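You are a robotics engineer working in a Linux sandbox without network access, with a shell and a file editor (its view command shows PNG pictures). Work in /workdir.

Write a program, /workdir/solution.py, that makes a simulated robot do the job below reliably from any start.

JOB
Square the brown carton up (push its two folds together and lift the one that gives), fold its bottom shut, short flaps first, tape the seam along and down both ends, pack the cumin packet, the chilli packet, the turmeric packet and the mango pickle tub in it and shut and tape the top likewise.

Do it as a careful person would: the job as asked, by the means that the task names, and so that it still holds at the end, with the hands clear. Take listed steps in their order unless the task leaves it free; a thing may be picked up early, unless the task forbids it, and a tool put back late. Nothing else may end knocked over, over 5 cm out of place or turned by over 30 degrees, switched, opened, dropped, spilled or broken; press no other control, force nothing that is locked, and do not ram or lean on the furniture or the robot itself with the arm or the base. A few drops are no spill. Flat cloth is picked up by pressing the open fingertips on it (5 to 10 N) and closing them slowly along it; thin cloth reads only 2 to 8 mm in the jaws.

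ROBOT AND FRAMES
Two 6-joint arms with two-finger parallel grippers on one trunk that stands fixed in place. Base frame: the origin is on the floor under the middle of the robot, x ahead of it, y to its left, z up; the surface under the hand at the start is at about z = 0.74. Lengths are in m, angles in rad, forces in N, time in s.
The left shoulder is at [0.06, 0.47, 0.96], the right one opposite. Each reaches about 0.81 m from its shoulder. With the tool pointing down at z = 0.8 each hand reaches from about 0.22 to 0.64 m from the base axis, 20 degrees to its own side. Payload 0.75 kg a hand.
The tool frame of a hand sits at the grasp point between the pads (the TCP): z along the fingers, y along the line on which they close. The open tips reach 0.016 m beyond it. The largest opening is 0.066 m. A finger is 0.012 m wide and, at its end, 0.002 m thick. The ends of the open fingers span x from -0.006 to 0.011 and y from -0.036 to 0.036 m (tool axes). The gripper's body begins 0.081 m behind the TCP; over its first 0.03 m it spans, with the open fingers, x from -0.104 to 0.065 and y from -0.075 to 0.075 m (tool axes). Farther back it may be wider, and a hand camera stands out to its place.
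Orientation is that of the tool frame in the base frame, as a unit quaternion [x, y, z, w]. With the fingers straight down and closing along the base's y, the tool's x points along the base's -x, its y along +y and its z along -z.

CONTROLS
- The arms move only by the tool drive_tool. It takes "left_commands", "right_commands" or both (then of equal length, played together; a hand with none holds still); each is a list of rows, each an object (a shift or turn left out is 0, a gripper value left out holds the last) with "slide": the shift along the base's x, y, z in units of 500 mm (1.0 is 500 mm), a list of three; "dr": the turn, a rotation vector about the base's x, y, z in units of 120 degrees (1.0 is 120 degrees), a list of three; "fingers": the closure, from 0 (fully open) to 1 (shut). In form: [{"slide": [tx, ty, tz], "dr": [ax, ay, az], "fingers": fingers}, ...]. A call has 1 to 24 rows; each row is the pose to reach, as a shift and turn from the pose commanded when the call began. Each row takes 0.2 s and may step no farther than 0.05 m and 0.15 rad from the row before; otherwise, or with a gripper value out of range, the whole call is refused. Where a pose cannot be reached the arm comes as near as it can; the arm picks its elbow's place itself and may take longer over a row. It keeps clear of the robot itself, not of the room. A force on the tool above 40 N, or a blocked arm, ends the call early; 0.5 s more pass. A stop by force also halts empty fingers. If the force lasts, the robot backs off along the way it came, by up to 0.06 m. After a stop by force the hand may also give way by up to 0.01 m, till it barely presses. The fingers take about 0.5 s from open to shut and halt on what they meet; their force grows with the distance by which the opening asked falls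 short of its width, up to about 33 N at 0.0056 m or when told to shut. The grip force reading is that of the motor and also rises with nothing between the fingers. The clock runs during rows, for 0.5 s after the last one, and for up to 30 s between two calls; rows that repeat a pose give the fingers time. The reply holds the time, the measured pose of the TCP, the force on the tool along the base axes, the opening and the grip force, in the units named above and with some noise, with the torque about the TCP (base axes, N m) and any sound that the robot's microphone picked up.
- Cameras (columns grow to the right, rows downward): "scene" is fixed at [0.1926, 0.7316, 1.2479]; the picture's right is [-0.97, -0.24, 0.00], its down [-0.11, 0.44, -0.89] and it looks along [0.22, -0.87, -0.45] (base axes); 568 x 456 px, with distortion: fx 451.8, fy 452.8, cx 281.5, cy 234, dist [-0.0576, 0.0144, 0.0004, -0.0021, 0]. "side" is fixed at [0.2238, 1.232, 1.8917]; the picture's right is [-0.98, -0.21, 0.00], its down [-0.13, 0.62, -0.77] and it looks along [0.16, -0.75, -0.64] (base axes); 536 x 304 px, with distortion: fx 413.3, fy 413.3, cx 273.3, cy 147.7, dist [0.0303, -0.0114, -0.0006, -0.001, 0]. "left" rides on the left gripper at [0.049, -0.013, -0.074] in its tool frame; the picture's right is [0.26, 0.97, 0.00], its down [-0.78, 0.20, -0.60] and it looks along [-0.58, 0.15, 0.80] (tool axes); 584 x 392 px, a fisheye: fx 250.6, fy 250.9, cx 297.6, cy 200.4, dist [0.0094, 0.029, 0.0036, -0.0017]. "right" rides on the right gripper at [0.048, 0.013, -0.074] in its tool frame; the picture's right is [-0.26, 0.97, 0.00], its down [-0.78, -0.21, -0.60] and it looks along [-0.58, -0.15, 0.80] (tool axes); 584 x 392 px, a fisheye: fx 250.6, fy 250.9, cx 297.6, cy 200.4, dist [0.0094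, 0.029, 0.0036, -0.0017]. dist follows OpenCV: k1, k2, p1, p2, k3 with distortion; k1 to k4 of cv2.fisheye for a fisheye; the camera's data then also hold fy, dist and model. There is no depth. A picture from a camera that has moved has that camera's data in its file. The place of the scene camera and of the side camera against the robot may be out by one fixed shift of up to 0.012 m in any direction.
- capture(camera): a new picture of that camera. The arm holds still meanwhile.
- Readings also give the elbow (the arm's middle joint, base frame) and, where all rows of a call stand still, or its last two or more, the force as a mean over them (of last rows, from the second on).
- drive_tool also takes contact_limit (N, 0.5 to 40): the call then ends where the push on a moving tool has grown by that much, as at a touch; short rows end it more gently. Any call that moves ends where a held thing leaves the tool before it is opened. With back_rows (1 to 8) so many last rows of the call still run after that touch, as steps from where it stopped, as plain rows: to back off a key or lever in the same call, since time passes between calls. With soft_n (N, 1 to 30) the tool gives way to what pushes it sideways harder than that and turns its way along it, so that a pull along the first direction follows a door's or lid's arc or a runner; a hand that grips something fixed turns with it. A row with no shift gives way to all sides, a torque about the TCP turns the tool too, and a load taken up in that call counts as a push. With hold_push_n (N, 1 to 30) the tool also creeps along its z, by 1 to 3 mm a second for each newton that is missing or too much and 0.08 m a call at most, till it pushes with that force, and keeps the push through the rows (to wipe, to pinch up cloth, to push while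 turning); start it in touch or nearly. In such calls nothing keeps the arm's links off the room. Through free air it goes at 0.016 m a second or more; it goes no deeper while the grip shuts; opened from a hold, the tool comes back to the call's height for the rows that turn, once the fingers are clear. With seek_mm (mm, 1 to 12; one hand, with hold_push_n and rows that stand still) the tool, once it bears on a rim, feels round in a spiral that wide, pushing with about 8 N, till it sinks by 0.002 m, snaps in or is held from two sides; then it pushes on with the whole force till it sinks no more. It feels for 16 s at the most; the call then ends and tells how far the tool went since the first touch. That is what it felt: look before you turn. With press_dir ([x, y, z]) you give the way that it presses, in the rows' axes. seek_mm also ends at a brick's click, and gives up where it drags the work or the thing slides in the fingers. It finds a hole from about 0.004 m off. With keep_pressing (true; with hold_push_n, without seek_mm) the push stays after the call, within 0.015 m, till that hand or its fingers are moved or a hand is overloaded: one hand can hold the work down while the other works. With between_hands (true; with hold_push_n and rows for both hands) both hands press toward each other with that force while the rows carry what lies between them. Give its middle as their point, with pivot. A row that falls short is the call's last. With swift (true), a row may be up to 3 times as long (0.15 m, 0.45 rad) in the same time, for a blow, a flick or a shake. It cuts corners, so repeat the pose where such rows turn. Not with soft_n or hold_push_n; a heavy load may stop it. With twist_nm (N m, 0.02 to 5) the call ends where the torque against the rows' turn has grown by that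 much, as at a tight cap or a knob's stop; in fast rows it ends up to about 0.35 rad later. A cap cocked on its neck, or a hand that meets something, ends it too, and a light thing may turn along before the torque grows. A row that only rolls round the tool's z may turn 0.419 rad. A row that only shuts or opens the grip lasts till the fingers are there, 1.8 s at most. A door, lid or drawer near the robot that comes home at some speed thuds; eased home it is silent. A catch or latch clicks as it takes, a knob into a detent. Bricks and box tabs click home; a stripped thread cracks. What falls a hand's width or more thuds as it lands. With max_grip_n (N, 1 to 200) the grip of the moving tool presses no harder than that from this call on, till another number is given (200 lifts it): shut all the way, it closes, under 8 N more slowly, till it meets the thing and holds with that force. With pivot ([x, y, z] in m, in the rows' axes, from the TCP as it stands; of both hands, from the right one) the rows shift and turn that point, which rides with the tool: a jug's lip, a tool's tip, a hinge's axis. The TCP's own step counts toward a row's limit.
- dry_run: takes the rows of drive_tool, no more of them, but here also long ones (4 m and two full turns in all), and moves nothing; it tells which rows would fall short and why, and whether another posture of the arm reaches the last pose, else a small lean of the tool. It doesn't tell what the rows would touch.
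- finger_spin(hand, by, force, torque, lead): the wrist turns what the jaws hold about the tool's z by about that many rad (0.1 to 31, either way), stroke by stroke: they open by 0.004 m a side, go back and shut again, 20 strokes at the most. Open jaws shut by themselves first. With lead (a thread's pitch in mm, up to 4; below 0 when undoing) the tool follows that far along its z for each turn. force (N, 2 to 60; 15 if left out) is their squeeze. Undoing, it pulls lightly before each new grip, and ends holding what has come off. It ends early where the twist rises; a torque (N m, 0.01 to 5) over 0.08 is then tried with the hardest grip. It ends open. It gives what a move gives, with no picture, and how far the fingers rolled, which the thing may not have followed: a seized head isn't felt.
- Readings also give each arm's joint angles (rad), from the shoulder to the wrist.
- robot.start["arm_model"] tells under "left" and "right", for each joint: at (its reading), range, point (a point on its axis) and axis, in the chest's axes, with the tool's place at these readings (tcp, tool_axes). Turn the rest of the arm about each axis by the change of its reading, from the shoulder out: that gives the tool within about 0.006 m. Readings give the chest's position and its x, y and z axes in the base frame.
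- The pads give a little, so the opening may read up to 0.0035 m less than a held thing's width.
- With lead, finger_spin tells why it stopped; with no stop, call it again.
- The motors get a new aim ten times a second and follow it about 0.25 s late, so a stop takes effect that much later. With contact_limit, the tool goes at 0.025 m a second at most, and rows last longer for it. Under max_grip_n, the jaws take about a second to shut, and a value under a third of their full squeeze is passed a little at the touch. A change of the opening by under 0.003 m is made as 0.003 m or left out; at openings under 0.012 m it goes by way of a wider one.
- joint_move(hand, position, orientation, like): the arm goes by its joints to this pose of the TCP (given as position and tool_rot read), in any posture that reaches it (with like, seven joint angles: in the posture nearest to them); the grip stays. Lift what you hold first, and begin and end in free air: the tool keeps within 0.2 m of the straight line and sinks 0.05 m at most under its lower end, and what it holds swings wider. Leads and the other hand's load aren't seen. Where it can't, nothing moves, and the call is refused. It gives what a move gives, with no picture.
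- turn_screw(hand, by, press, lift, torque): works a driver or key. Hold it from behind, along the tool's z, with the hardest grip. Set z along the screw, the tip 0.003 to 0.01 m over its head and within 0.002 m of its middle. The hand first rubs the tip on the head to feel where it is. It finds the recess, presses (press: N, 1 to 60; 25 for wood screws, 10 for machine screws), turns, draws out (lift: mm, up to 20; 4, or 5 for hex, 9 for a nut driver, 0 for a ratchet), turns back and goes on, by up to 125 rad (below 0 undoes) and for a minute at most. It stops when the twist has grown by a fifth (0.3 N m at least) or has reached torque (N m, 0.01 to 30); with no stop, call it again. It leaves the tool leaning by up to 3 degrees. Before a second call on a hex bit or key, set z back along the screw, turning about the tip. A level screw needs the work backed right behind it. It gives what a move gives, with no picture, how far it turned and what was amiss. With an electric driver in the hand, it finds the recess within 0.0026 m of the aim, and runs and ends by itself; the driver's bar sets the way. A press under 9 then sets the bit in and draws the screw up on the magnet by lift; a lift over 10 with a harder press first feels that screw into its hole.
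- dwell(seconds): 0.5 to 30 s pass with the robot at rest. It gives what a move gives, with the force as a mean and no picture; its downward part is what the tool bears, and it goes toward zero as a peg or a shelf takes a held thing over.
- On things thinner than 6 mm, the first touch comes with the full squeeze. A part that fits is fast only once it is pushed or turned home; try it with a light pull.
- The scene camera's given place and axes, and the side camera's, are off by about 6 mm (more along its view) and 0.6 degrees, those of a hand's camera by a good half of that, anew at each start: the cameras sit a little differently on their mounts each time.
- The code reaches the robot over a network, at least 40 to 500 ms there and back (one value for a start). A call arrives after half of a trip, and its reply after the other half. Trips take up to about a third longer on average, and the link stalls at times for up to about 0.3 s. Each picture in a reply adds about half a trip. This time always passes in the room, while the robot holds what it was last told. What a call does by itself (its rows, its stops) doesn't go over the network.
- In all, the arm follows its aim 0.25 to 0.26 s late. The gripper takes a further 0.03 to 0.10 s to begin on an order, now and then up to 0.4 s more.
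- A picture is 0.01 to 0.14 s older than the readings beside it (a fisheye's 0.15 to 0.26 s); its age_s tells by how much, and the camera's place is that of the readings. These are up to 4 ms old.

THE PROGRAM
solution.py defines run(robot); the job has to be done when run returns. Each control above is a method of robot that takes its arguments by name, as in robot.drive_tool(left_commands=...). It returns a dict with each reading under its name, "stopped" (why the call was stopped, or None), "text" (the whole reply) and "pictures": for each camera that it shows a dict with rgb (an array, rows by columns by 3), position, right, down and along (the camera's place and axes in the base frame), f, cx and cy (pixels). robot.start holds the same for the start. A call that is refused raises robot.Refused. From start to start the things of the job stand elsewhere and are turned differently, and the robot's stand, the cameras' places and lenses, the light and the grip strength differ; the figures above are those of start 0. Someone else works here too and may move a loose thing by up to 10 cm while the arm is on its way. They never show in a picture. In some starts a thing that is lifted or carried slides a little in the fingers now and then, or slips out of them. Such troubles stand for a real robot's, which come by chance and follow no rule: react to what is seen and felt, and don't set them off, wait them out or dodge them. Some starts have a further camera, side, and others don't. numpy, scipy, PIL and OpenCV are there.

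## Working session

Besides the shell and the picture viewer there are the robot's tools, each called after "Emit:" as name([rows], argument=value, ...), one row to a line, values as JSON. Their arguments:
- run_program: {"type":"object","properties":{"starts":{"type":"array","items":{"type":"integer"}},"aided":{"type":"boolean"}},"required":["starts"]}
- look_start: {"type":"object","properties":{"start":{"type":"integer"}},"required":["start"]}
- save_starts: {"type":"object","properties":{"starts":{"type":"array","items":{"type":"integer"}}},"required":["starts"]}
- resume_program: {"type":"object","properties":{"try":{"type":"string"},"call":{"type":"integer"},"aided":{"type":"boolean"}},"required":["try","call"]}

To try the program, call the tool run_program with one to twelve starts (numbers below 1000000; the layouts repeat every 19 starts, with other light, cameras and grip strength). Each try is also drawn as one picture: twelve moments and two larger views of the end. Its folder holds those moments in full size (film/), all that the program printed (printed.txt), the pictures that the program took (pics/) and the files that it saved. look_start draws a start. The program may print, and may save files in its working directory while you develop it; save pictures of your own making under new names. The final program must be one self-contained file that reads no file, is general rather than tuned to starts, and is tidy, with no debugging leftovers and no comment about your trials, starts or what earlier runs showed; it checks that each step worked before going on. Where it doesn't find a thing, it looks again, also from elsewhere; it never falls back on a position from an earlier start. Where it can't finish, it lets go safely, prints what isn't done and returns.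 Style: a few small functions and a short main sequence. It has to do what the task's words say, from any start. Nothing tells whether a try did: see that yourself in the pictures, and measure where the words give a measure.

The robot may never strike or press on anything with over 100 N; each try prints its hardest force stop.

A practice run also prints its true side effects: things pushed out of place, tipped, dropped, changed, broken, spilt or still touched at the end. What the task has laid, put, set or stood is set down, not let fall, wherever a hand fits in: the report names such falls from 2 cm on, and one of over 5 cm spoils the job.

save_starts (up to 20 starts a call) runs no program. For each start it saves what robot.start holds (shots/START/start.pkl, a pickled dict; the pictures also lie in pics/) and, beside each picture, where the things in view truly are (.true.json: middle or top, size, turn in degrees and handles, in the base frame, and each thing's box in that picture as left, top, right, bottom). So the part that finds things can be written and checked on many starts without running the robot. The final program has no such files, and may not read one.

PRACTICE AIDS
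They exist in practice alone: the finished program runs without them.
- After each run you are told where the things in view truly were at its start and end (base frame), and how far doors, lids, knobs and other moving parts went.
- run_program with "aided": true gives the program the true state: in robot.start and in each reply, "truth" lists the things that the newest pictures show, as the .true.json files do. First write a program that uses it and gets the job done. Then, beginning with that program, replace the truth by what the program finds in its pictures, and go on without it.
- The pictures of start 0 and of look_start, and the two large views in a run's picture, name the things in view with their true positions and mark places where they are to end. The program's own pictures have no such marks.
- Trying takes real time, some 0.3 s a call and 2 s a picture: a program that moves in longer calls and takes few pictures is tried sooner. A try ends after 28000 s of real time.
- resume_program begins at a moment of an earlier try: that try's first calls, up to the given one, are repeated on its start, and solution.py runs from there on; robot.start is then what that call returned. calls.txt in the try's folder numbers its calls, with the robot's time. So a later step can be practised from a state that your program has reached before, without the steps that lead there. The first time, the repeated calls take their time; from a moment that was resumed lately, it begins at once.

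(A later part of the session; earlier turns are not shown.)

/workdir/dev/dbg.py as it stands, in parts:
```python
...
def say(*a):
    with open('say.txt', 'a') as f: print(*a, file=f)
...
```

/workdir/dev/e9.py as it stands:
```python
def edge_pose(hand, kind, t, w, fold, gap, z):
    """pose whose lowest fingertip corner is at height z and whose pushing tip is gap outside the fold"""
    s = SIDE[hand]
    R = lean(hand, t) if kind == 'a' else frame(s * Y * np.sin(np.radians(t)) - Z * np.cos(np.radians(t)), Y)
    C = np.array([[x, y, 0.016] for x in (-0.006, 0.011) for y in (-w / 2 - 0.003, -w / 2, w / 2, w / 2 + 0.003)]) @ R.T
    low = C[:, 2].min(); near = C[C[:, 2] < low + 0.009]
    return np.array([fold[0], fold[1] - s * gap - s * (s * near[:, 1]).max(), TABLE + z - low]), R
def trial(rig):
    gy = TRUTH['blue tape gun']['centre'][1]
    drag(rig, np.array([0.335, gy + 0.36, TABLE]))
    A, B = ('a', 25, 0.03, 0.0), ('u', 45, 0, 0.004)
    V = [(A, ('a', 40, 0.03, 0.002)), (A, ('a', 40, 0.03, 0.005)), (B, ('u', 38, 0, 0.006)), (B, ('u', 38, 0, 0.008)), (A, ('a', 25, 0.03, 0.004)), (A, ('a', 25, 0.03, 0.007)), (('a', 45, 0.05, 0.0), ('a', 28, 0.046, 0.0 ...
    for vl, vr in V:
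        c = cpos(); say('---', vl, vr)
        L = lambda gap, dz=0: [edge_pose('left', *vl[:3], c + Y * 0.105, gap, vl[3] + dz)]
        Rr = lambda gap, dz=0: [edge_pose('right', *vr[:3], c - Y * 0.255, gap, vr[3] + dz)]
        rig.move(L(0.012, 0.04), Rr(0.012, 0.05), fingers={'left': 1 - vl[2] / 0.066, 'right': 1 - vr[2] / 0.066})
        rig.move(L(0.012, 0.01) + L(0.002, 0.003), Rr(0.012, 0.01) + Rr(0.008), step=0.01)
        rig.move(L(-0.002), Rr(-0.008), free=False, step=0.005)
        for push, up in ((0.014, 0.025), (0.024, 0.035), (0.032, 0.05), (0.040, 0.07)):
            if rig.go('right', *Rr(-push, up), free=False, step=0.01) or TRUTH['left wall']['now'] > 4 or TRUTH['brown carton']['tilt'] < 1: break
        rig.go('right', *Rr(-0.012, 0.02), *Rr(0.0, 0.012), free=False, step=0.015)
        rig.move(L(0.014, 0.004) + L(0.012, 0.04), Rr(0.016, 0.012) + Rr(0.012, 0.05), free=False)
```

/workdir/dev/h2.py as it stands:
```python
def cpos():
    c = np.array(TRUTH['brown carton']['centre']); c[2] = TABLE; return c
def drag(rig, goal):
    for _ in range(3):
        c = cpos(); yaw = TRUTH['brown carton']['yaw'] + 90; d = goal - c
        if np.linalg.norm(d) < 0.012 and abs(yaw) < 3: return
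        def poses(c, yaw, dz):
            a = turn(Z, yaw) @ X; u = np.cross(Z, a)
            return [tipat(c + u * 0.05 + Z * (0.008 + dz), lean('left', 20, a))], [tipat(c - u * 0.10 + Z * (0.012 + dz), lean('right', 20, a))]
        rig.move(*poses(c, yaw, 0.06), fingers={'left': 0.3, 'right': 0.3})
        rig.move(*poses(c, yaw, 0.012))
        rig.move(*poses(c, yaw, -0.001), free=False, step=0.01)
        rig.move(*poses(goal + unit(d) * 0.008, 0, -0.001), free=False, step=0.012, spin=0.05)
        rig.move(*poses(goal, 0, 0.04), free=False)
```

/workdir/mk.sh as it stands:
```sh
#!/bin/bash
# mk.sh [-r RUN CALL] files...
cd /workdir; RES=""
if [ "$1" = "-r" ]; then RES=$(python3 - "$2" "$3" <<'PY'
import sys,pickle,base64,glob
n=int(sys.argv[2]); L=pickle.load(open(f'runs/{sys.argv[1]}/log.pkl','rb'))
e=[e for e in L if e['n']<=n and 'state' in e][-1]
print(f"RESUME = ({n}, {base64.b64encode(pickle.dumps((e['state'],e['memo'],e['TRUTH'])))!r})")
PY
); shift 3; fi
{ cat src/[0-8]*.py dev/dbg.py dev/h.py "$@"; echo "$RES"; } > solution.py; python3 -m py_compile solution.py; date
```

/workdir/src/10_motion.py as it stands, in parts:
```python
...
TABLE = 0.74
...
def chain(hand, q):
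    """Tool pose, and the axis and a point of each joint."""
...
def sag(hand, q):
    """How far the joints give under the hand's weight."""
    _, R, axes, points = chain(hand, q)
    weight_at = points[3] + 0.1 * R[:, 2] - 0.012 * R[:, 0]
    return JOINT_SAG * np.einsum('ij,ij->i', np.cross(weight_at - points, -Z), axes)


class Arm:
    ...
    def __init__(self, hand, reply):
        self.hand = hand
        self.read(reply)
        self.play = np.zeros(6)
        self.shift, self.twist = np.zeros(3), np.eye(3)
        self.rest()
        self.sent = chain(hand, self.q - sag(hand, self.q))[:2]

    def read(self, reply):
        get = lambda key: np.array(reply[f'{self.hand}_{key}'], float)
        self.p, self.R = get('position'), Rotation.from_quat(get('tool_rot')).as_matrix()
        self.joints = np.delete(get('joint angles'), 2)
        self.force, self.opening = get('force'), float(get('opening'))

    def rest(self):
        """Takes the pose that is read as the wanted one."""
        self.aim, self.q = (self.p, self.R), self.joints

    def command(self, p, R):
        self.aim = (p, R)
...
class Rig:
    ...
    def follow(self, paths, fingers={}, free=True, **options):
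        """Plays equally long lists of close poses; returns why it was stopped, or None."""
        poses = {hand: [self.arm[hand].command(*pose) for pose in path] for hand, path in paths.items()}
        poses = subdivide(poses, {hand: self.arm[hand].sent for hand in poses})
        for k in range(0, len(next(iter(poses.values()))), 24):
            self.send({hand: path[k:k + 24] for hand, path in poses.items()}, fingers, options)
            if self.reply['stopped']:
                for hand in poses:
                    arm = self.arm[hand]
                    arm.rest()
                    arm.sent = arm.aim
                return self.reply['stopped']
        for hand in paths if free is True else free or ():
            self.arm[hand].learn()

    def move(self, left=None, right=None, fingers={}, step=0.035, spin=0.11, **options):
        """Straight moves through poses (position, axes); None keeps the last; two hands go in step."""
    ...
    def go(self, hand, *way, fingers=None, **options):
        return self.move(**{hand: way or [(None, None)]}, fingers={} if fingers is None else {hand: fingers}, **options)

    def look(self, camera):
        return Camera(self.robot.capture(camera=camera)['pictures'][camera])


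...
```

Emit:
run_program(starts=[1,20], aided=true)

```text
start 1: the program ran to its end; ended at 91 s after 57 calls; force stops 2, the hardest at 43 N; side effects: none; picture: runs/015_start1/film.png
truly, at the start (base frame, m): brown carton middle [0.385, 0.07, 0.742], turned -90.0 degrees; cumin packet middle [0.585, 0.12, 0.758], turned -87.0 degrees; brown carton inside top [0.34, 0.07, 0.818], turned -90.0 degrees; chilli packet middle [0.585, 0.037, 0.758], turned -89.0 degrees; turmeric packet middle [0.585, -0.047, 0.758], turned -93.0 degrees; mango pickle tub middle [0.578, -0.144, 0.774], turned -76.0 degrees; brown carton back bottom flap middle [0.296, -0.08, 0.751], turned to 0.0 degrees (shut 90.0, open 0.0); brown carton back wall middle [0.385, -0.08, 0.751], turned to 178.0 degrees (shut 90.0, open 0.0); brown carton right bottom flap middle [0.3, -0.11, 0.744], turned to -0.0 degrees (shut 90.0, open 0.0); brown carton right wall middle [0.385, -0.11, 0.744], turned to 2.0 degrees (shut 90.0, open 0.0); brown carton back top flap middle [0.474, -0.08, 0.751], turned to 0.0 degrees (shut 90.0, open 0.0); blue tape gun middle [0.419, -0.267, 0.769], turned 0.0 degrees; brown carton front bottom flap middle [0.296, 0.07, 0.742], turned to 0.0 degrees (shut 90.0, open 0.0); brown carton left bottom flap middle [0.3, 0.1, 0.748], turned to 0.0 degrees (shut 90.0, open 0.0); brown carton left wall middle [0.385, 0.1, 0.748], turned to 2.0 degrees (shut 90.0, open 0.0); brown carton front top flap middle [0.474, 0.07, 0.742], turned to 0.0 degrees (shut 90.0, open 0.0)
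truly, at the end (base frame, m): brown carton middle [0.35, 0.085, 0.742], turned -90.0 degrees; cumin packet middle [0.585, 0.12, 0.758], turned -87.0 degrees; brown carton inside top [0.305, 0.085, 0.818], turned -90.0 degrees; chilli packet middle [0.585, 0.037, 0.758], turned -89.0 degrees; turmeric packet middle [0.585, -0.047, 0.758], turned -93.0 degrees; mango pickle tub middle [0.578, -0.144, 0.774], turned -76.0 degrees; brown carton left wall middle [0.349, 0.115, 0.748], turned to 2.0 degrees (shut 90.0, open 0.0); brown carton right wall middle [0.351, -0.095, 0.744], turned to 2.0 degrees (shut 90.0, open 0.0); brown carton left bottom flap middle [0.265, 0.115, 0.748], turned to -0.1 degrees (shut 90.0, open 0.0); blue tape gun middle [0.425, -0.267, 0.769], turned 14.0 degrees; brown carton right bottom flap middle [0.266, -0.095, 0.744], turned to 0.2 degrees (shut 90.0, open 0.0); brown carton back wall middle [0.35, -0.065, 0.751], turned to 178.0 degrees (shut 90.0, open 0.0); brown carton left top flap middle [0.434, 0.116, 0.748], turned to 0.0 degrees (shut 90.0, open 0.0); brown carton right top flap middle [0.436, -0.094, 0.744], turned to -0.0 degrees (shut 90.0, open 0.0); brown carton front bottom flap middle [0.261, 0.085, 0.742], turned to 0.3 degrees (shut 90.0, open 0.0); brown carton back bottom flap middle [0.262, -0.065, 0.751], turned to 0.2 degrees (shut 90.0, open 0.0)
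truly, parts that move: brown carton back bottom flap turns from 90 (shut) to 0 (open) degrees: 0 at the start, 0 to 0.2 on the way, 0.2 at the end; brown carton back wall turns from 90 (shut) to 0 (open) degrees: 178 at the start, 172 to 178 on the way, 178 at the end; brown carton right bottom flap turns from 90 (shut) to 0 (open) degrees: -0 at the start, -0.1 to 0.2 on the way, 0.2 at the end; brown carton right wall turns from 90 (shut) to 0 (open) degrees: 2 at the start, 2 to 8 on the way, 2 at the end; brown carton back top flap turns from 90 (shut) to 0 (open) degrees: 0 at the start, 0 to 0.1 on the way, 0.1 at the end; brown carton front bottom flap turns from 90 (shut) to 0 (open) degrees: 0 at the start, 0 to 0.5 on the way, 0.3 at the end; brown carton left bottom flap turns from 90 (shut) to 0 (open) degrees: 0 at the start, -0.1 to 0 on the way, -0.1 at the end; brown carton left wall turns from 90 (shut) to 0 (open) degrees: 2 at the start, 2 to 8 on the way, 2 at the end

start 20: the program ran to its end; ended at 81 s after 56 calls; force stops 3, the hardest at 46 N; side effects: none; picture: runs/015_start20/film.png
truly, at the start (base frame, m): brown carton middle [0.385, 0.07, 0.742], turned -90.0 degrees; cumin packet middle [0.585, 0.12, 0.758], turned -87.0 degrees; brown carton inside top [0.34, 0.07, 0.818], turned -90.0 degrees; chilli packet middle [0.585, 0.037, 0.758], turned -89.0 degrees; turmeric packet middle [0.585, -0.047, 0.758], turned -93.0 degrees; mango pickle tub middle [0.578, -0.144, 0.774], turned -76.0 degrees; brown carton back bottom flap middle [0.296, -0.08, 0.751], turned to 0.0 degrees (shut 90.0, open 0.0); brown carton left bottom flap middle [0.3, 0.1, 0.748], turned to 0.0 degrees (shut 90.0, open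 0.0); brown carton back wall middle [0.385, -0.08, 0.751], turned to 178.0 degrees (shut 90.0, open 0.0); brown carton front bottom flap middle [0.296, 0.07, 0.742], turned to 0.0 degrees (shut 90.0, open 0.0); brown carton left wall middle [0.385, 0.1, 0.748], turned to 2.0 degrees (shut 90.0, open 0.0); brown carton back top flap middle [0.474, -0.08, 0.751], turned to 0.0 degrees (shut 90.0, open 0.0); brown carton left top flap middle [0.47, 0.1, 0.748], turned to 0.0 degrees (shut 90.0, open 0.0); blue tape gun middle [0.419, -0.267, 0.769], turned 0.0 degrees; brown carton front top flap middle [0.474, 0.07, 0.742], turned to 0.0 degrees (shut 90.0, open 0.0)
truly, at the end (base frame, m): brown carton middle [0.346, 0.099, 0.742], turned -90.0 degrees; cumin packet middle [0.585, 0.12, 0.758], turned -87.0 degrees; brown carton inside top [0.302, 0.099, 0.818], turned -90.0 degrees; chilli packet middle [0.585, 0.037, 0.758], turned -89.0 degrees; turmeric packet middle [0.585, -0.047, 0.758], turned -93.0 degrees; mango pickle tub middle [0.578, -0.144, 0.774], turned -76.0 degrees; brown carton left wall middle [0.346, 0.13, 0.748], turned to 2.0 degrees (shut 90.0, open 0.0); brown carton right wall middle [0.348, -0.081, 0.744], turned to 2.0 degrees (shut 90.0, open 0.0); brown carton left bottom flap middle [0.261, 0.129, 0.748], turned to 0.0 degrees (shut 90.0, open 0.0); brown carton right bottom flap middle [0.263, -0.081, 0.744], turned to -0.0 degrees (shut 90.0, open 0.0); brown carton back wall middle [0.347, -0.05, 0.751], turned to 178.0 degrees (shut 90.0, open 0.0); brown carton left top flap middle [0.431, 0.13, 0.748], turned to 0.0 degrees (shut 90.0, open 0.0); blue tape gun middle [0.412, -0.277, 0.769], turned 4.0 degrees; brown carton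 right top flap middle [0.433, -0.08, 0.744], turned to -0.0 degrees (shut 90.0, open 0.0); brown carton front bottom flap middle [0.257, 0.099, 0.742], turned to 0.2 degrees (shut 90.0, open 0.0); brown carton back bottom flap middle [0.259, -0.051, 0.751], turned to 0.1 degrees (shut 90.0, open 0.0)
truly, parts that move: brown carton back bottom flap turns from 90 (shut) to 0 (open) degrees: 0 at the start, 0 to 0.1 on the way, 0.1 at the end; brown carton left bottom flap turns from 90 (shut) to 0 (open) degrees: 0 at the start, 0 to 0 on the way, 0 at the end; brown carton back wall turns from 90 (shut) to 0 (open) degrees: 178 at the start, 173 to 178 on the way, 178 at the end; brown carton front bottom flap turns from 90 (shut) to 0 (open) degrees: 0 at the start, 0 to 0.2 on the way, 0.2 at the end; brown carton left wall turns from 90 (shut) to 0 (open) degrees: 2 at the start, 2 to 7 on the way, 2 at the end; brown carton back top flap turns from 90 (shut) to 0 (open) degrees: 0 at the start, 0 to 0.1 on the way, 0.1 at the end; brown carton left top flap turns from 90 (shut) to 0 (open) degrees: 0 at the start, 0 to 0 on the way, 0 at the end; brown carton front top flap turns from 90 (shut) to 0 (open) degrees: 0 at the start, 0 to 0.1 on the way, 0.1 at the end
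```

```bash
cd /workdir && for r in runs/015_start1 runs/015_start20; do echo $r; grep -v "L \[.*R \[" $r/say.txt | cut -c1-130; done; grep stopped runs/015*/say.txt | cut -c1-200
```

```text
runs/015_start1
--- ('a', 25, 0.03, 0.0) ('a', 40, 0.03, 0.002)
#9 16s R [0.339,-0.149,0.786] e[-1,1,-0] 0d F[-0,-0,-6] o30 C [0.342, 0.095, 0.745] -89 2 lw=2.0 
#10 18s R [0.339,-0.139,0.796] e[0,1,-0] 1d F[-0,-1,-7] o30 C [0.342, 0.095, 0.745] -89 2 lw=2.0 
#11 19s R [0.339,-0.131,0.811] e[-2,2,-1] 1d F[-0,-2,-6] o30 C [0.342, 0.095, 0.745] -89 2 lw=2.0 
#12 20s R [0.339,-0.123,0.831] e[-0,2,-0] 0d F[-0,-1,-7] o30 C [0.342, 0.094, 0.745] -89 2 lw=2.0 
#13 22s R [0.339,-0.163,0.773] e[-2,1,-3] 1d F[-1,1,3] o30 C [0.342, 0.094, 0.745] -89 2 lw=2.0 
--- ('a', 25, 0.03, 0.0) ('a', 40, 0.03, 0.005)
#18 30s R [0.342,-0.149,0.789] e[11,-18,-7] 3d F[2,-14,-8] o30 C [0.343, 0.098, 0.747] -89 3 lw=2.0 
#19 31s R [0.342,-0.139,0.799] e[14,-27,-9] 3d F[0,-20,-6] o30 C [0.343, 0.099, 0.749] -90 4 lw=2.0 
#20 32s R [0.342,-0.131,0.814] e[18,-31,-10] 4d F[-2,-22,-5] o30 C [0.344, 0.101, 0.753] -90 7 lw=2.1 
#21 33s R [0.342,-0.123,0.834] e[23,-34,-9] 4d F[-2,-24,-4] o30 C [0.346, 0.103, 0.759] -90 10 lw=2.1 
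#22 35s R [0.342,-0.163,0.776] e[-4,2,-1] 1d F[2,3,4] o30 C [0.344, 0.094, 0.742] -89 0 lw=2.0 
--- ('u', 45, 0, 0.004) ('u', 38, 0, 0.006)
#27 45s R [0.343,-0.16,0.785] e[-6,-2,-7] 2d F[-2,-1,-6] o0 C [0.343, 0.093, 0.742] -89 0 lw=2.0 
#28 46s R [0.343,-0.174,0.772] e[-11,8,-0] 2d F[1,6,15] o0 C [0.343, 0.093, 0.742] -89 0 lw=2.0 
--- ('u', 45, 0, 0.004) ('u', 38, 0, 0.008)
#33 53s R [0.343,-0.16,0.787] e[-5,-4,-9] 1d F[-2,-1,-7] o0 C [0.343, 0.093, 0.742] -89 0 lw=2.0 
#34 54s R [0.343,-0.174,0.774] e[-10,4,-4] 1d F[0,5,15] o0 C [0.343, 0.093, 0.742] -89 0 lw=2.0 
--- ('a', 25, 0.03, 0.0) ('a', 25, 0.03, 0.004)
#39 65s R [0.343,-0.16,0.788] e[2,-8,-3] 1d F[-1,-6,-6] o30 C [0.342, 0.094, 0.748] -89 3 lw=2.0 
#40 66s R [0.343,-0.15,0.798] e[7,-16,-6] 2d F[-0,-11,-6] o30 C [0.342, 0.094, 0.746] -89 2 lw=8.0 
#41 68s R [0.343,-0.174,0.775] e[-2,-0,0] 0d F[1,1,4] o30 C [0.344, 0.093, 0.742] -90 0 lw=2.0 
--- ('a', 25, 0.03, 0.0) ('a', 25, 0.03, 0.007)
#46 75s R [0.344,-0.16,0.791] e[-0,0,0] 0d F[1,-1,-6] o30 C [0.344, 0.093, 0.742] -91 0 lw=2.0 
#47 76s R [0.344,-0.174,0.778] e[-2,0,-1] 0d F[-1,0,4] o30 C [0.344, 0.092, 0.742] -91 0 lw=2.0 
--- ('a', 45, 0.05, 0.0) ('a', 28, 0.046, 0.005)
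#52 84s R [0.344,-0.162,0.789] e[7,-14,-5] 2d F[-0,-10,-7] o46 C [0.348, 0.087, 0.747] -90 3 lw=2.1 
#53 85s R [0.344,-0.152,0.799] e[10,-23,-8] 3d F[-1,-16,-8] o46 C [0.348, 0.087, 0.749] -90 4 lw=2.1 
#54 86s R [0.344,-0.144,0.814] e[15,-28,-8] 3d F[-0,-22,-6] o46 C [0.349, 0.088, 0.754] -90 7 lw=2.1 
#55 88s R [0.344,-0.136,0.834] e[20,-33,-8] 4d F[-1,-24,-3] o46 C [0.349, 0.089, 0.759] -90 10 lw=2.1 
#56 90s R [0.344,-0.176,0.776] e[-1,-2,-2] 0d F[2,-0,4] o46 C [0.35, 0.086, 0.744] -90 2 lw=2.1 
runs/015_start20
--- ('a', 25, 0.03, 0.0) ('a', 40, 0.03, 0.002)
#9 15s R [0.336,-0.148,0.786] e[14,-16,-0] 3d F[-0,-14,-7] o30 C [0.341, 0.101, 0.747] -90 2 lw=4.4 
#10 16s R [0.336,-0.162,0.773] e[4,-2,4] 1d F[1,-1,4] o30 C [0.342, 0.101, 0.743] -90 0 lw=7.0 
--- ('a', 25, 0.03, 0.0) ('a', 40, 0.03, 0.005)
#15 23s R [0.341,-0.142,0.789] e[-1,1,1] 0d F[-1,-2,-7] o30 C [0.343, 0.105, 0.745] -89 2 lw=2.0 
#16 24s R [0.341,-0.132,0.799] e[-1,0,1] 1d F[-0,-1,-7] o30 C [0.343, 0.105, 0.745] -89 2 lw=2.0 
#17 25s R [0.341,-0.124,0.814] e[-1,1,1] 1d F[-1,-1,-6] o30 C [0.343, 0.105, 0.745] -89 2 lw=2.0 
#18 26s R [0.341,-0.116,0.834] e[-0,1,1] 0d F[-0,-1,-7] o30 C [0.343, 0.105, 0.745] -89 2 lw=2.0 
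#19 28s R [0.341,-0.156,0.776] e[-3,1,-0] 0d F[1,2,4] o30 C [0.343, 0.105, 0.745] -89 2 lw=2.0 
--- ('u', 45, 0, 0.004) ('u', 38, 0, 0.006)
#24 37s R [0.343,-0.148,0.785] e[-4,-6,-10] 1d F[1,-2,1] o0 C [0.343, 0.105, 0.742] -89 0 lw=2.0 
#25 38s R [0.343,-0.162,0.772] e[-6,9,4] 2d F[-3,4,39] o0 C [0.343, 0.105, 0.742] -89 0 lw=2.0 
--- ('u', 45, 0, 0.004) ('u', 38, 0, 0.008)
#30 44s R [0.343,-0.148,0.787] e[-5,-3,-12] 1d F[-1,-1,-6] o0 C [0.343, 0.105, 0.742] -89 0 lw=2.0 
#31 45s R [0.343,-0.162,0.774] e[-8,-2,-12] 1d F[1,2,6] o0 C [0.343, 0.104, 0.742] -89 0 lw=2.0 
--- ('a', 25, 0.03, 0.0) ('a', 25, 0.03, 0.004)
#36 54s R [0.343,-0.149,0.788] e[3,-9,-3] 1d F[-0,-7,-7] o30 C [0.343, 0.104, 0.747] -89 3 lw=2.0 
#37 55s R [0.343,-0.139,0.798] e[8,-17,-6] 2d F[-1,-11,-7] o30 C [0.343, 0.105, 0.749] -89 4 lw=2.0 
#38 56s R [0.343,-0.131,0.813] e[12,-22,-7] 3d F[-0,-15,-6] o30 C [0.344, 0.107, 0.754] -89 7 lw=2.0 
#39 58s R [0.343,-0.123,0.833] e[16,-26,-7] 3d F[-1,-17,-6] o30 C [0.344, 0.109, 0.759] -90 10 lw=2.1 
#40 59s R [0.343,-0.163,0.775] e[-2,-2,-1] 0d F[2,3,3] o30 C [0.344, 0.105, 0.742] -90 0 lw=2.0 
--- ('a', 25, 0.03, 0.0) ('a', 25, 0.03, 0.007)
#45 66s R [0.344,-0.148,0.791] e[0,-1,-1] 0d F[-0,-1,-6] o30 C [0.343, 0.105, 0.742] -89 0 lw=2.0 
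#46 67s R [0.344,-0.162,0.778] e[-2,-1,-1] 0d F[2,2,5] o30 C [0.343, 0.105, 0.742] -89 0 lw=2.0 
--- ('a', 45, 0.05, 0.0) ('a', 28, 0.046, 0.005)
#51 74s R [0.343,-0.149,0.789] e[6,-14,-4] 2d F[-1,-10,-7] o46 C [0.345, 0.1, 0.747] -89 3 lw=2.0 
#52 76s R [0.343,-0.139,0.799] e[10,-22,-8] 3d F[-2,-16,-7] o46 C [0.346, 0.101, 0.749] -89 4 lw=2.1 
#53 76s R [0.343,-0.131,0.814] e[15,-28,-8] 3d F[-1,-20,-6] o46 C [0.346, 0.102, 0.754] -90 7 lw=2.1 
#54 78s R [0.343,-0.123,0.834] e[19,-32,-7] 3d F[-1,-22,-5] o46 C [0.346, 0.103, 0.76] -90 10 lw=2.1 
#55 79s R [0.343,-0.163,0.776] e[-1,-1,-1] 0d F[2,2,3] o46 C [0.347, 0.1, 0.742] -90 0 lw=2.0 
runs/015_start1/say.txt:#26 44s L [0.343,0.209,0.757] e[1,4,2] 0d F[2,-0,-4] o0 R [0.343,-0.166,0.76] e[15,-11,15] 3d F[4,1,2] o0 C [0.343, 0.093, 0.742] -89 0 lw=2.0 stopped in row 2 (right hand): th
runs/015_start1/say.txt:#32 52s L [0.343,0.209,0.757] e[1,4,1] 0d F[3,-0,-3] o0 R [0.343,-0.166,0.762] e[11,-10,12] 3d F[5,3,-0] o0 C [0.343, 0.093, 0.742] -89 0 lw=2.0 stopped in row 3 (right hand): 
runs/015_start20/say.txt:#8 14s L [0.336,0.21,0.759] e[1,3,0] 0d F[-1,-0,0] o30 R [0.336,-0.154,0.761] e[1,-16,1] 1d F[1,-1,3] o31 C [0.339, 0.097, 0.742] -90 0 lw=2.0 stopped in row 4 (right hand): t
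runs/015_start20/say.txt:#23 35s L [0.343,0.221,0.757] e[2,3,2] 1d F[2,-0,-3] o0 R [0.343,-0.154,0.76] e[13,-9,15] 3d F[4,4,1] o0 C [0.343, 0.105, 0.742] -89 0 lw=2.0 stopped in row 2 (right hand): th
runs/015_start20/say.txt:#29 43s L [0.343,0.221,0.757] e[2,3,1] 0d F[0,-1,-2] o0 R [0.343,-0.154,0.762] e[12,-11,14] 2d F[3,3,0] o0 C [0.343, 0.105, 0.742] -89 0 lw=2.0 stopped in row 2 (right hand): 
```

```bash
cd /workdir && python3 - <<'EOF'
s=open('src/10_motion.py').read()
s=s.replace('''        self.rest()
        self.sent = chain(hand, self.q - sag(hand, self.q))[:2]
''','''        self.rest()
''').replace('''        self.aim, self.q = (self.p, self.R), self.joints
''','''        self.aim, self.q = (self.p, self.R), self.joints
        self.sent = chain(self.hand, self.q - sag(self.hand, self.q))[:2]
''').replace('''                    arm = self.arm[hand]
                    arm.rest()
                    arm.sent = arm.aim
''','''                    self.arm[hand].rest()
''')
open('src/10_motion.py','w').write(s)
s=open('dev/e9.py').read()
h=s[:s.index('def trial')]
s=open('dev/e8.py').read()
open('dev/h2.py','a').write(h+s[s.index('def vee'):s.index('def trial')])
EOF
cat > dev/e8.py <<'EOF'
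def trial(rig):
    gy = TRUTH['blue tape gun']['centre'][1]
    drag(rig, np.array([0.335, gy + 0.36, TABLE]))
    t = 25
    for attempt in range(3):
        c = cpos()
        L = lambda gap, z: [edge_pose('left', 'u', 48, 0, c + Y * 0.105, gap, z)]
        def right(dy, z, w=0.066):
            p, R = vee(c, 0, t, w, 0); return [(p + [0, dy, z - 0.003], R)]
        rig.move(L(0.012, 0.06), right(-0.014, 0.07), fingers={'left': 1, 'right': 0})
        rig.move(L(0.005, 0.012), right(-0.014, 0.016))
        rig.move(L(0.005, -0.004), right(-0.012, 0.0075), free=['right'], step=0.01)
        rig.go('right', *right(0.016, 0.0075), free=False, step=0.006)
        for al, b in ((10, 0.018), (25, 0.018), (40, 0.012)):
            rig.go('right', vee(c, al, t, 0.066, b, 0.0), free=False, step=0.012)
        if TRUTH['left wall']['now'] > 20: break
        rig.go('right', *right(0.006, 0.03), *right(-0.004, 0.012), free=False, step=0.015)
        rig.move(L(0.02, 0.01), right(-0.016, 0.012), free=False)
    else: return
    c = c + Y * 0.005; w = 0.046
    rig.go('right', vee(c, 55, t, w, 0.012, 0.003), vee(c, 75, t, w, 0.016, 0.003), free=False, step=0.012, fingers=1 - w / 0.066)
    B = lambda al: (w * np.sin(np.radians(t)) - 0.002) / np.sin(np.radians(al))
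    arc = lambda als: [vee(c, al, t, w, B(al), 0.003, 0.003) for al in als]
    rig.go('right', *arc([82, 90]), free=False, step=0.01)
    rig.go('left', *L(0.03, 0.01), *L(0.14, 0.10), ([0.33, 0.38, 0.95], None))
    top = (140, 150, 160)[int(rig.robot.start['pictures']['scene']['f'] * 10) % 3]; say('top', top)
    rig.go('right', *arc(np.arange(95, 121, 5)), free=False, step=0.012)
    rig.go('right', *arc(np.arange(125, top + 1, 5)), free=False, step=0.012); rig.look('scene')
    rig.go('right', *arc(np.arange(top, 99, -5)), free=False, step=0.02)
    p, R = rig.arm['right'].aim
    rig.go('right', (p + [0, -0.06, 0.06], R), fingers=0); rig.robot.dwell(seconds=3); rig.go('right'); rig.look('scene')
EOF
./mk.sh dev/h2.py dev/e8.py
```

```text
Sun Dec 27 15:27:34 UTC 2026
```

Emit:
run_program(starts=[1,20,39,3], aided=true)

```text
start 1: the program ran to its end; ended at 51 s after 32 calls; force stops 0; side effects: none; picture: runs/016_start1/film.png
truly, at the start (base frame, m): brown carton middle [0.385, 0.07, 0.742], turned -90.0 degrees; cumin packet middle [0.585, 0.12, 0.758], turned -87.0 degrees; brown carton inside top [0.34, 0.07, 0.818], turned -90.0 degrees; chilli packet middle [0.585, 0.037, 0.758], turned -89.0 degrees; turmeric packet middle [0.585, -0.047, 0.758], turned -93.0 degrees; mango pickle tub middle [0.578, -0.144, 0.774], turned -76.0 degrees; brown carton back bottom flap middle [0.296, -0.08, 0.751], turned to 0.0 degrees (shut 90.0, open 0.0); brown carton back wall middle [0.385, -0.08, 0.751], turned to 178.0 degrees (shut 90.0, open 0.0); brown carton right bottom flap middle [0.3, -0.11, 0.744], turned to -0.0 degrees (shut 90.0, open 0.0); brown carton right wall middle [0.385, -0.11, 0.744], turned to 2.0 degrees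 (shut 90.0, open 0.0); brown carton back top flap middle [0.474, -0.08, 0.751], turned to 0.0 degrees (shut 90.0, open 0.0); blue tape gun middle [0.419, -0.267, 0.769], turned 0.0 degrees; brown carton front bottom flap middle [0.296, 0.07, 0.742], turned to 0.0 degrees (shut 90.0, open 0.0); brown carton left bottom flap middle [0.3, 0.1, 0.748], turned to 0.0 degrees (shut 90.0, open 0.0); brown carton left wall middle [0.385, 0.1, 0.748], turned to 2.0 degrees (shut 90.0, open 0.0); brown carton front top flap middle [0.474, 0.07, 0.742], turned to 0.0 degrees (shut 90.0, open 0.0)
truly, at the end (base frame, m): cumin packet middle [0.585, 0.12, 0.758], turned -87.0 degrees; brown carton inside top [0.3, 0.048, 0.818], turned -89.0 degrees; chilli packet middle [0.585, 0.037, 0.758], turned -89.0 degrees; turmeric packet middle [0.585, -0.047, 0.758], turned -93.0 degrees; mango pickle tub middle [0.578, -0.144, 0.774], turned -76.0 degrees; brown carton right wall middle [0.347, -0.132, 0.744], turned to 2.0 degrees (shut 90.0, open 0.0); brown carton back wall middle [0.347, -0.102, 0.751], turned to 178.0 degrees (shut 90.0, open 0.0); brown carton right bottom flap middle [0.262, -0.133, 0.744], turned to 0.0 degrees (shut 90.0, open 0.0); brown carton left wall middle [0.344, 0.078, 0.748], turned to 2.0 degrees (shut 90.0, open 0.0); brown carton right top flap middle [0.432, -0.131, 0.744], turned to -0.0 degrees (shut 90.0, open 0.0); blue tape gun middle [0.419, -0.267, 0.769], turned 0.0 degrees; brown carton back bottom flap middle [0.258, -0.103, 0.751], turned to 0.2 degrees (shut 90.0, open 0.0); brown carton left bottom flap middle [0.26, 0.077, 0.748], turned to 0.1 degrees (shut 90.0, open 0.0); brown carton back top flap middle [0.436, -0.101,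 0.751], turned to 0.2 degrees (shut 90.0, open 0.0); brown carton left top flap middle [0.429, 0.079, 0.748], turned to 0.1 degrees (shut 90.0, open 0.0); brown carton front bottom flap middle [0.256, 0.047, 0.742], turned to 0.0 degrees (shut 90.0, open 0.0)
truly, parts that move: brown carton back bottom flap turns from 90 (shut) to 0 (open) degrees: 0 at the start, 0 to 0.2 on the way, 0.2 at the end; brown carton back wall turns from 90 (shut) to 0 (open) degrees: 178 at the start, 178 to 178 on the way, 178 at the end; brown carton right bottom flap turns from 90 (shut) to 0 (open) degrees: -0 at the start, -0 to 0.2 on the way, 0 at the end; brown carton right wall turns from 90 (shut) to 0 (open) degrees: 2 at the start, 2 to 2 on the way, 2 at the end; brown carton back top flap turns from 90 (shut) to 0 (open) degrees: 0 at the start, 0 to 0.2 on the way, 0.2 at the end; brown carton front bottom flap turns from 90 (shut) to 0 (open) degrees: 0 at the start, 0 to 0.2 on the way, 0 at the end; brown carton left bottom flap turns from 90 (shut) to 0 (open) degrees: 0 at the start, 0 to 0.1 on the way, 0.1 at the end; brown carton left wall turns from 90 (shut) to 0 (open) degrees: 2 at the start, 2 to 2 on the way, 2 at the end

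start 20: the program ran to its end; ended at 44 s after 32 calls; force stops 0; side effects: parcel right is still touched; picture: runs/016_start20/film.png
truly, at the start (base frame, m): brown carton middle [0.385, 0.07, 0.742], turned -90.0 degrees; cumin packet middle [0.585, 0.12, 0.758], turned -87.0 degrees; brown carton inside top [0.34, 0.07, 0.818], turned -90.0 degrees; chilli packet middle [0.585, 0.037, 0.758], turned -89.0 degrees; turmeric packet middle [0.585, -0.047, 0.758], turned -93.0 degrees; mango pickle tub middle [0.578, -0.144, 0.774], turned -76.0 degrees; brown carton back bottom flap middle [0.296, -0.08, 0.751], turned to 0.0 degrees (shut 90.0, open 0.0); brown carton left bottom flap middle [0.3, 0.1, 0.748], turned to 0.0 degrees (shut 90.0, open 0.0); brown carton back wall middle [0.385, -0.08, 0.751], turned to 178.0 degrees (shut 90.0, open 0.0); brown carton front bottom flap middle [0.296, 0.07, 0.742], turned to 0.0 degrees (shut 90.0, open 0.0); brown carton left wall middle [0.385, 0.1, 0.748], turned to 2.0 degrees (shut 90.0, open 0.0); brown carton back top flap middle [0.474, -0.08, 0.751], turned to 0.0 degrees (shut 90.0, open 0.0); brown carton left top flap middle [0.47, 0.1, 0.748], turned to 0.0 degrees (shut 90.0, open 0.0); blue tape gun middle [0.419, -0.267, 0.769], turned 0.0 degrees; brown carton front top flap middle [0.474, 0.07, 0.742], turned to 0.0 degrees (shut 90.0, open 0.0)
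truly, at the end (base frame, m): brown carton middle [0.361, 0.077, 0.745], turned -87.0 degrees; cumin packet middle [0.585, 0.12, 0.758], turned -87.0 degrees; brown carton inside top [0.316, 0.078, 0.822], turned -87.0 degrees; chilli packet middle [0.585, 0.037, 0.758], turned -89.0 degrees; turmeric packet middle [0.585, -0.047, 0.758], turned -93.0 degrees; mango pickle tub middle [0.578, -0.144, 0.774], turned -76.0 degrees; brown carton back wall middle [0.368, -0.072, 0.76], turned to 178.0 degrees (shut 90.0, open 0.0); brown carton back bottom flap middle [0.279, -0.076, 0.76], turned to 0.2 degrees (shut 90.0, open 0.0); brown carton left wall middle [0.359, 0.108, 0.751], turned to 2.0 degrees (shut 90.0, open 0.0); brown carton back top flap middle [0.456, -0.068, 0.76], turned to 0.2 degrees (shut 90.0, open 0.0); blue tape gun middle [0.419, -0.267, 0.769], turned 0.0 degrees; brown carton left bottom flap middle [0.274, 0.103, 0.751], turned to 0.0 degrees (shut 90.0, open 0.0); brown carton left top flap middle [0.444, 0.112, 0.751], turned to 0.0 degrees (shut 90.0, open 0.0); brown carton front bottom flap middle [0.272, 0.073, 0.745], turned to 0.1 degrees (shut 90.0, open 0.0); brown carton front top flap middle [0.449, 0.081, 0.745], turned to 0.0 degrees (shut 90.0, open 0.0); duster middle [0.483, -0.534, 0.76], its own corners [[0.441, -0.571, 0.744], [0.398, -0.513, 0.756], [0.572, -0.51, 0.744], [0.546, -0.57, 0.745]], 24% lying open
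truly, parts that move: brown carton back bottom flap turns from 90 (shut) to 0 (open) degrees: 0 at the start, 0 to 0.2 on the way, 0.2 at the end; brown carton left bottom flap turns from 90 (shut) to 0 (open) degrees: 0 at the start, 0 to 0 on the way, 0 at the end; brown carton back wall turns from 90 (shut) to 0 (open) degrees: 178 at the start, 178 to 178 on the way, 178 at the end; brown carton front bottom flap turns from 90 (shut) to 0 (open) degrees: 0 at the start, 0 to 0.1 on the way, 0.1 at the end; brown carton left wall turns from 90 (shut) to 0 (open) degrees: 2 at the start, 2 to 2 on the way, 2 at the end; brown carton back top flap turns from 90 (shut) to 0 (open) degrees: 0 at the start, 0 to 0.2 on the way, 0.2 at the end; brown carton left top flap turns from 90 (shut) to 0 (open) degrees: 0 at the start, 0 to 0 on the way, 0 at the end; brown carton front top flap turns from 90 (shut) to 0 (open) degrees: 0 at the start, 0 to 0 on the way, 0 at the end

start 39: the program ran to its end; ended at 43 s after 32 calls; force stops 0; side effects: none; picture: runs/016_start39/film.png
truly, at the start (base frame, m): brown carton middle [0.385, 0.07, 0.742], turned -90.0 degrees; cumin packet middle [0.585, 0.12, 0.758], turned -87.0 degrees; brown carton inside top [0.34, 0.07, 0.818], turned -90.0 degrees; chilli packet middle [0.585, 0.037, 0.758], turned -89.0 degrees; turmeric packet middle [0.585, -0.047, 0.758], turned -93.0 degrees; mango pickle tub middle [0.578, -0.144, 0.774], turned -76.0 degrees; brown carton back bottom flap middle [0.296, -0.08, 0.751], turned to 0.0 degrees (shut 90.0, open 0.0); brown carton back wall middle [0.385, -0.08, 0.751], turned to 178.0 degrees (shut 90.0, open 0.0); brown carton left bottom flap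 middle [0.3, 0.1, 0.748], turned to 0.0 degrees (shut 90.0, open 0.0); brown carton back top flap middle [0.474, -0.08, 0.751], turned to 0.0 degrees (shut 90.0, open 0.0); brown carton left wall middle [0.385, 0.1, 0.748], turned to 2.0 degrees (shut 90.0, open 0.0); blue tape gun middle [0.419, -0.267, 0.769], turned 0.0 degrees; brown carton front bottom flap middle [0.296, 0.07, 0.742], turned to 0.0 degrees (shut 90.0, open 0.0); brown carton left top flap middle [0.47, 0.1, 0.748], turned to 0.0 degrees (shut 90.0, open 0.0); brown carton front top flap middle [0.474, 0.07, 0.742], turned to 0.0 degrees (shut 90.0, open 0.0)
truly, at the end (base frame, m): brown carton middle [0.352, 0.1, 0.742], turned -88.0 degrees; cumin packet middle [0.585, 0.12, 0.758], turned -87.0 degrees; brown carton inside top [0.307, 0.099, 0.818], turned -88.0 degrees; chilli packet middle [0.585, 0.037, 0.758], turned -89.0 degrees; turmeric packet middle [0.585, -0.047, 0.758], turned -93.0 degrees; mango pickle tub middle [0.578, -0.144, 0.774], turned -76.0 degrees; brown carton right wall middle [0.358, -0.08, 0.744], turned to 2.0 degrees (shut 90.0, open 0.0); brown carton back wall middle [0.357, -0.05, 0.751], turned to 178.0 degrees (shut 90.0, open 0.0); brown carton left wall middle [0.351, 0.13, 0.748], turned to 2.0 degrees (shut 90.0, open 0.0); brown carton right bottom flap middle [0.273, -0.083, 0.745], turned to 0.5 degrees (shut 90.0, open 0.0); brown carton right top flap middle [0.443, -0.077, 0.744], turned to 0.1 degrees (shut 90.0, open 0.0); brown carton back bottom flap middle [0.268, -0.053, 0.751], turned to -0.2 degrees (shut 90.0, open 0.0); brown carton left bottom flap middle [0.266, 0.127, 0.748], turned to -0.2 degrees (shut 90.0, open 0.0); brown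 carton left top flap middle [0.436, 0.133, 0.748], turned to 0.1 degrees (shut 90.0, open 0.0); brown carton back top flap middle [0.446, -0.046, 0.751], turned to 0.3 degrees (shut 90.0, open 0.0); blue tape gun middle [0.419, -0.267, 0.769], turned 0.0 degrees
truly, parts that move: brown carton back bottom flap turns from 90 (shut) to 0 (open) degrees: 0 at the start, -0.2 to 0.1 on the way, -0.2 at the end; brown carton back wall turns from 90 (shut) to 0 (open) degrees: 178 at the start, 178 to 178 on the way, 178 at the end; brown carton left bottom flap turns from 90 (shut) to 0 (open) degrees: 0 at the start, -0.2 to 0.1 on the way, -0.2 at the end; brown carton back top flap turns from 90 (shut) to 0 (open) degrees: 0 at the start, 0 to 0.3 on the way, 0.3 at the end; brown carton left wall turns from 90 (shut) to 0 (open) degrees: 2 at the start, 2 to 2 on the way, 2 at the end; brown carton front bottom flap turns from 90 (shut) to 0 (open) degrees: 0 at the start, 0 to 0.6 on the way, 0.6 at the end; brown carton left top flap turns from 90 (shut) to 0 (open) degrees: 0 at the start, 0 to 0.1 on the way, 0.1 at the end; brown carton front top flap turns from 90 (shut) to 0 (open) degrees: 0 at the start, 0 to 0.3 on the way, 0.3 at the end

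start 3: the program ran to its end; ended at 55 s after 42 calls; force stops 0; side effects: none; picture: runs/016_start3/film.png
truly, at the start (base frame, m): brown carton middle [0.395, 0.065, 0.742], turned -116.0 degrees; cumin packet middle [0.609, 0.124, 0.758], turned -64.0 degrees; brown carton inside top [0.354, 0.084, 0.818], turned -116.0 degrees; chilli packet middle [0.612, 0.04, 0.758], turned -90.0 degrees; turmeric packet middle [0.612, -0.037, 0.758], turned -84.0 degrees; mango pickle tub middle [0.64, -0.13, 0.774], turned 52.0 degrees; brown carton back wall middle [0.329, -0.07, 0.751], turned to 178.0 degrees (shut 90.0, open 0.0); brown carton back top flap middle [0.409, -0.109, 0.751], turned to 0.0 degrees (shut 90.0, open 0.0); brown carton right bottom flap middle [0.24, -0.06, 0.744], turned to -0.0 degrees (shut 90.0, open 0.0); brown carton back bottom flap middle [0.249, -0.032, 0.751], turned to 0.0 degrees (shut 90.0, open 0.0); blue tape gun middle [0.421, -0.26, 0.769], turned 4.0 degrees; brown carton left bottom flap middle [0.331, 0.129, 0.748], turned to 0.0 degrees (shut 90.0, open 0.0); brown carton front bottom flap middle [0.315, 0.103, 0.742], turned to 0.0 degrees (shut 90.0, open 0.0); brown carton front top flap middle [0.475, 0.026, 0.742], turned to 0.0 degrees (shut 90.0, open 0.0); brown carton left wall middle [0.408, 0.092, 0.748], turned to 2.0 degrees (shut 90.0, open 0.0); brown carton left top flap middle [0.484, 0.055, 0.748], turned to 0.0 degrees (shut 90.0, open 0.0)
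truly, at the end (base frame, m): brown carton middle [0.33, 0.129, 0.742], turned -91.0 degrees; cumin packet middle [0.609, 0.124, 0.758], turned -64.0 degrees; brown carton inside top [0.285, 0.129, 0.818], turned -91.0 degrees; chilli packet middle [0.612, 0.04, 0.758], turned -90.0 degrees; turmeric packet middle [0.612, -0.037, 0.758], turned -84.0 degrees; mango pickle tub middle [0.64, -0.13, 0.774], turned 52.0 degrees; brown carton right wall middle [0.326, -0.052, 0.744], turned to 2.0 degrees (shut 90.0, open 0.0); brown carton left wall middle [0.33, 0.159, 0.748], turned to 2.0 degrees (shut 90.0, open 0.0); brown carton right top flap middle [0.411, -0.053, 0.744], turned to -0.1 degrees (shut 90.0, open 0.0); brown carton back wall middle [0.327, -0.021, 0.751], turned to 178.0 degrees (shut 90.0, open 0.0); brown carton left top flap middle [0.415, 0.157, 0.748], turned to 0.3 degrees (shut 90.0, open 0.0); brown carton right bottom flap middle [0.241, -0.05, 0.744], turned to 0.1 degrees (shut 90.0, open 0.0); brown carton back top flap middle [0.415, -0.023, 0.751], turned to 0.5 degrees (shut 90.0, open 0.0); brown carton left bottom flap middle [0.245, 0.16, 0.748], turned to 0.1 degrees (shut 90.0, open 0.0); brown carton front top flap middle [0.418, 0.127, 0.742], turned to 0.1 degrees (shut 90.0, open 0.0); brown carton back bottom flap middle [0.238, -0.019, 0.751], turned to 0.3 degrees (shut 90.0, open 0.0)
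truly, parts that move: brown carton back wall turns from 90 (shut) to 0 (open) degrees: 178 at the start, 178 to 178 on the way, 178 at the end; brown carton back top flap turns from 90 (shut) to 0 (open) degrees: 0 at the start, 0 to 0.5 on the way, 0.5 at the end; brown carton right bottom flap turns from 90 (shut) to 0 (open) degrees: -0 at the start, -0.1 to 0.1 on the way, 0.1 at the end; brown carton back bottom flap turns from 90 (shut) to 0 (open) degrees: 0 at the start, 0 to 0.5 on the way, 0.3 at the end; brown carton left bottom flap turns from 90 (shut) to 0 (open) degrees: 0 at the start, 0 to 0.2 on the way, 0.1 at the end; brown carton front bottom flap turns from 90 (shut) to 0 (open) degrees: 0 at the start, 0 to 0.2 on the way, 0.2 at the end; brown carton front top flap turns from 90 (shut) to 0 (open) degrees: 0 at the start, 0 to 0.2 on the way, 0.1 at the end; brown carton left wall turns from 90 (shut) to 0 (open) degrees: 2 at the start, 2 to 2 on the way, 2 at the end
```

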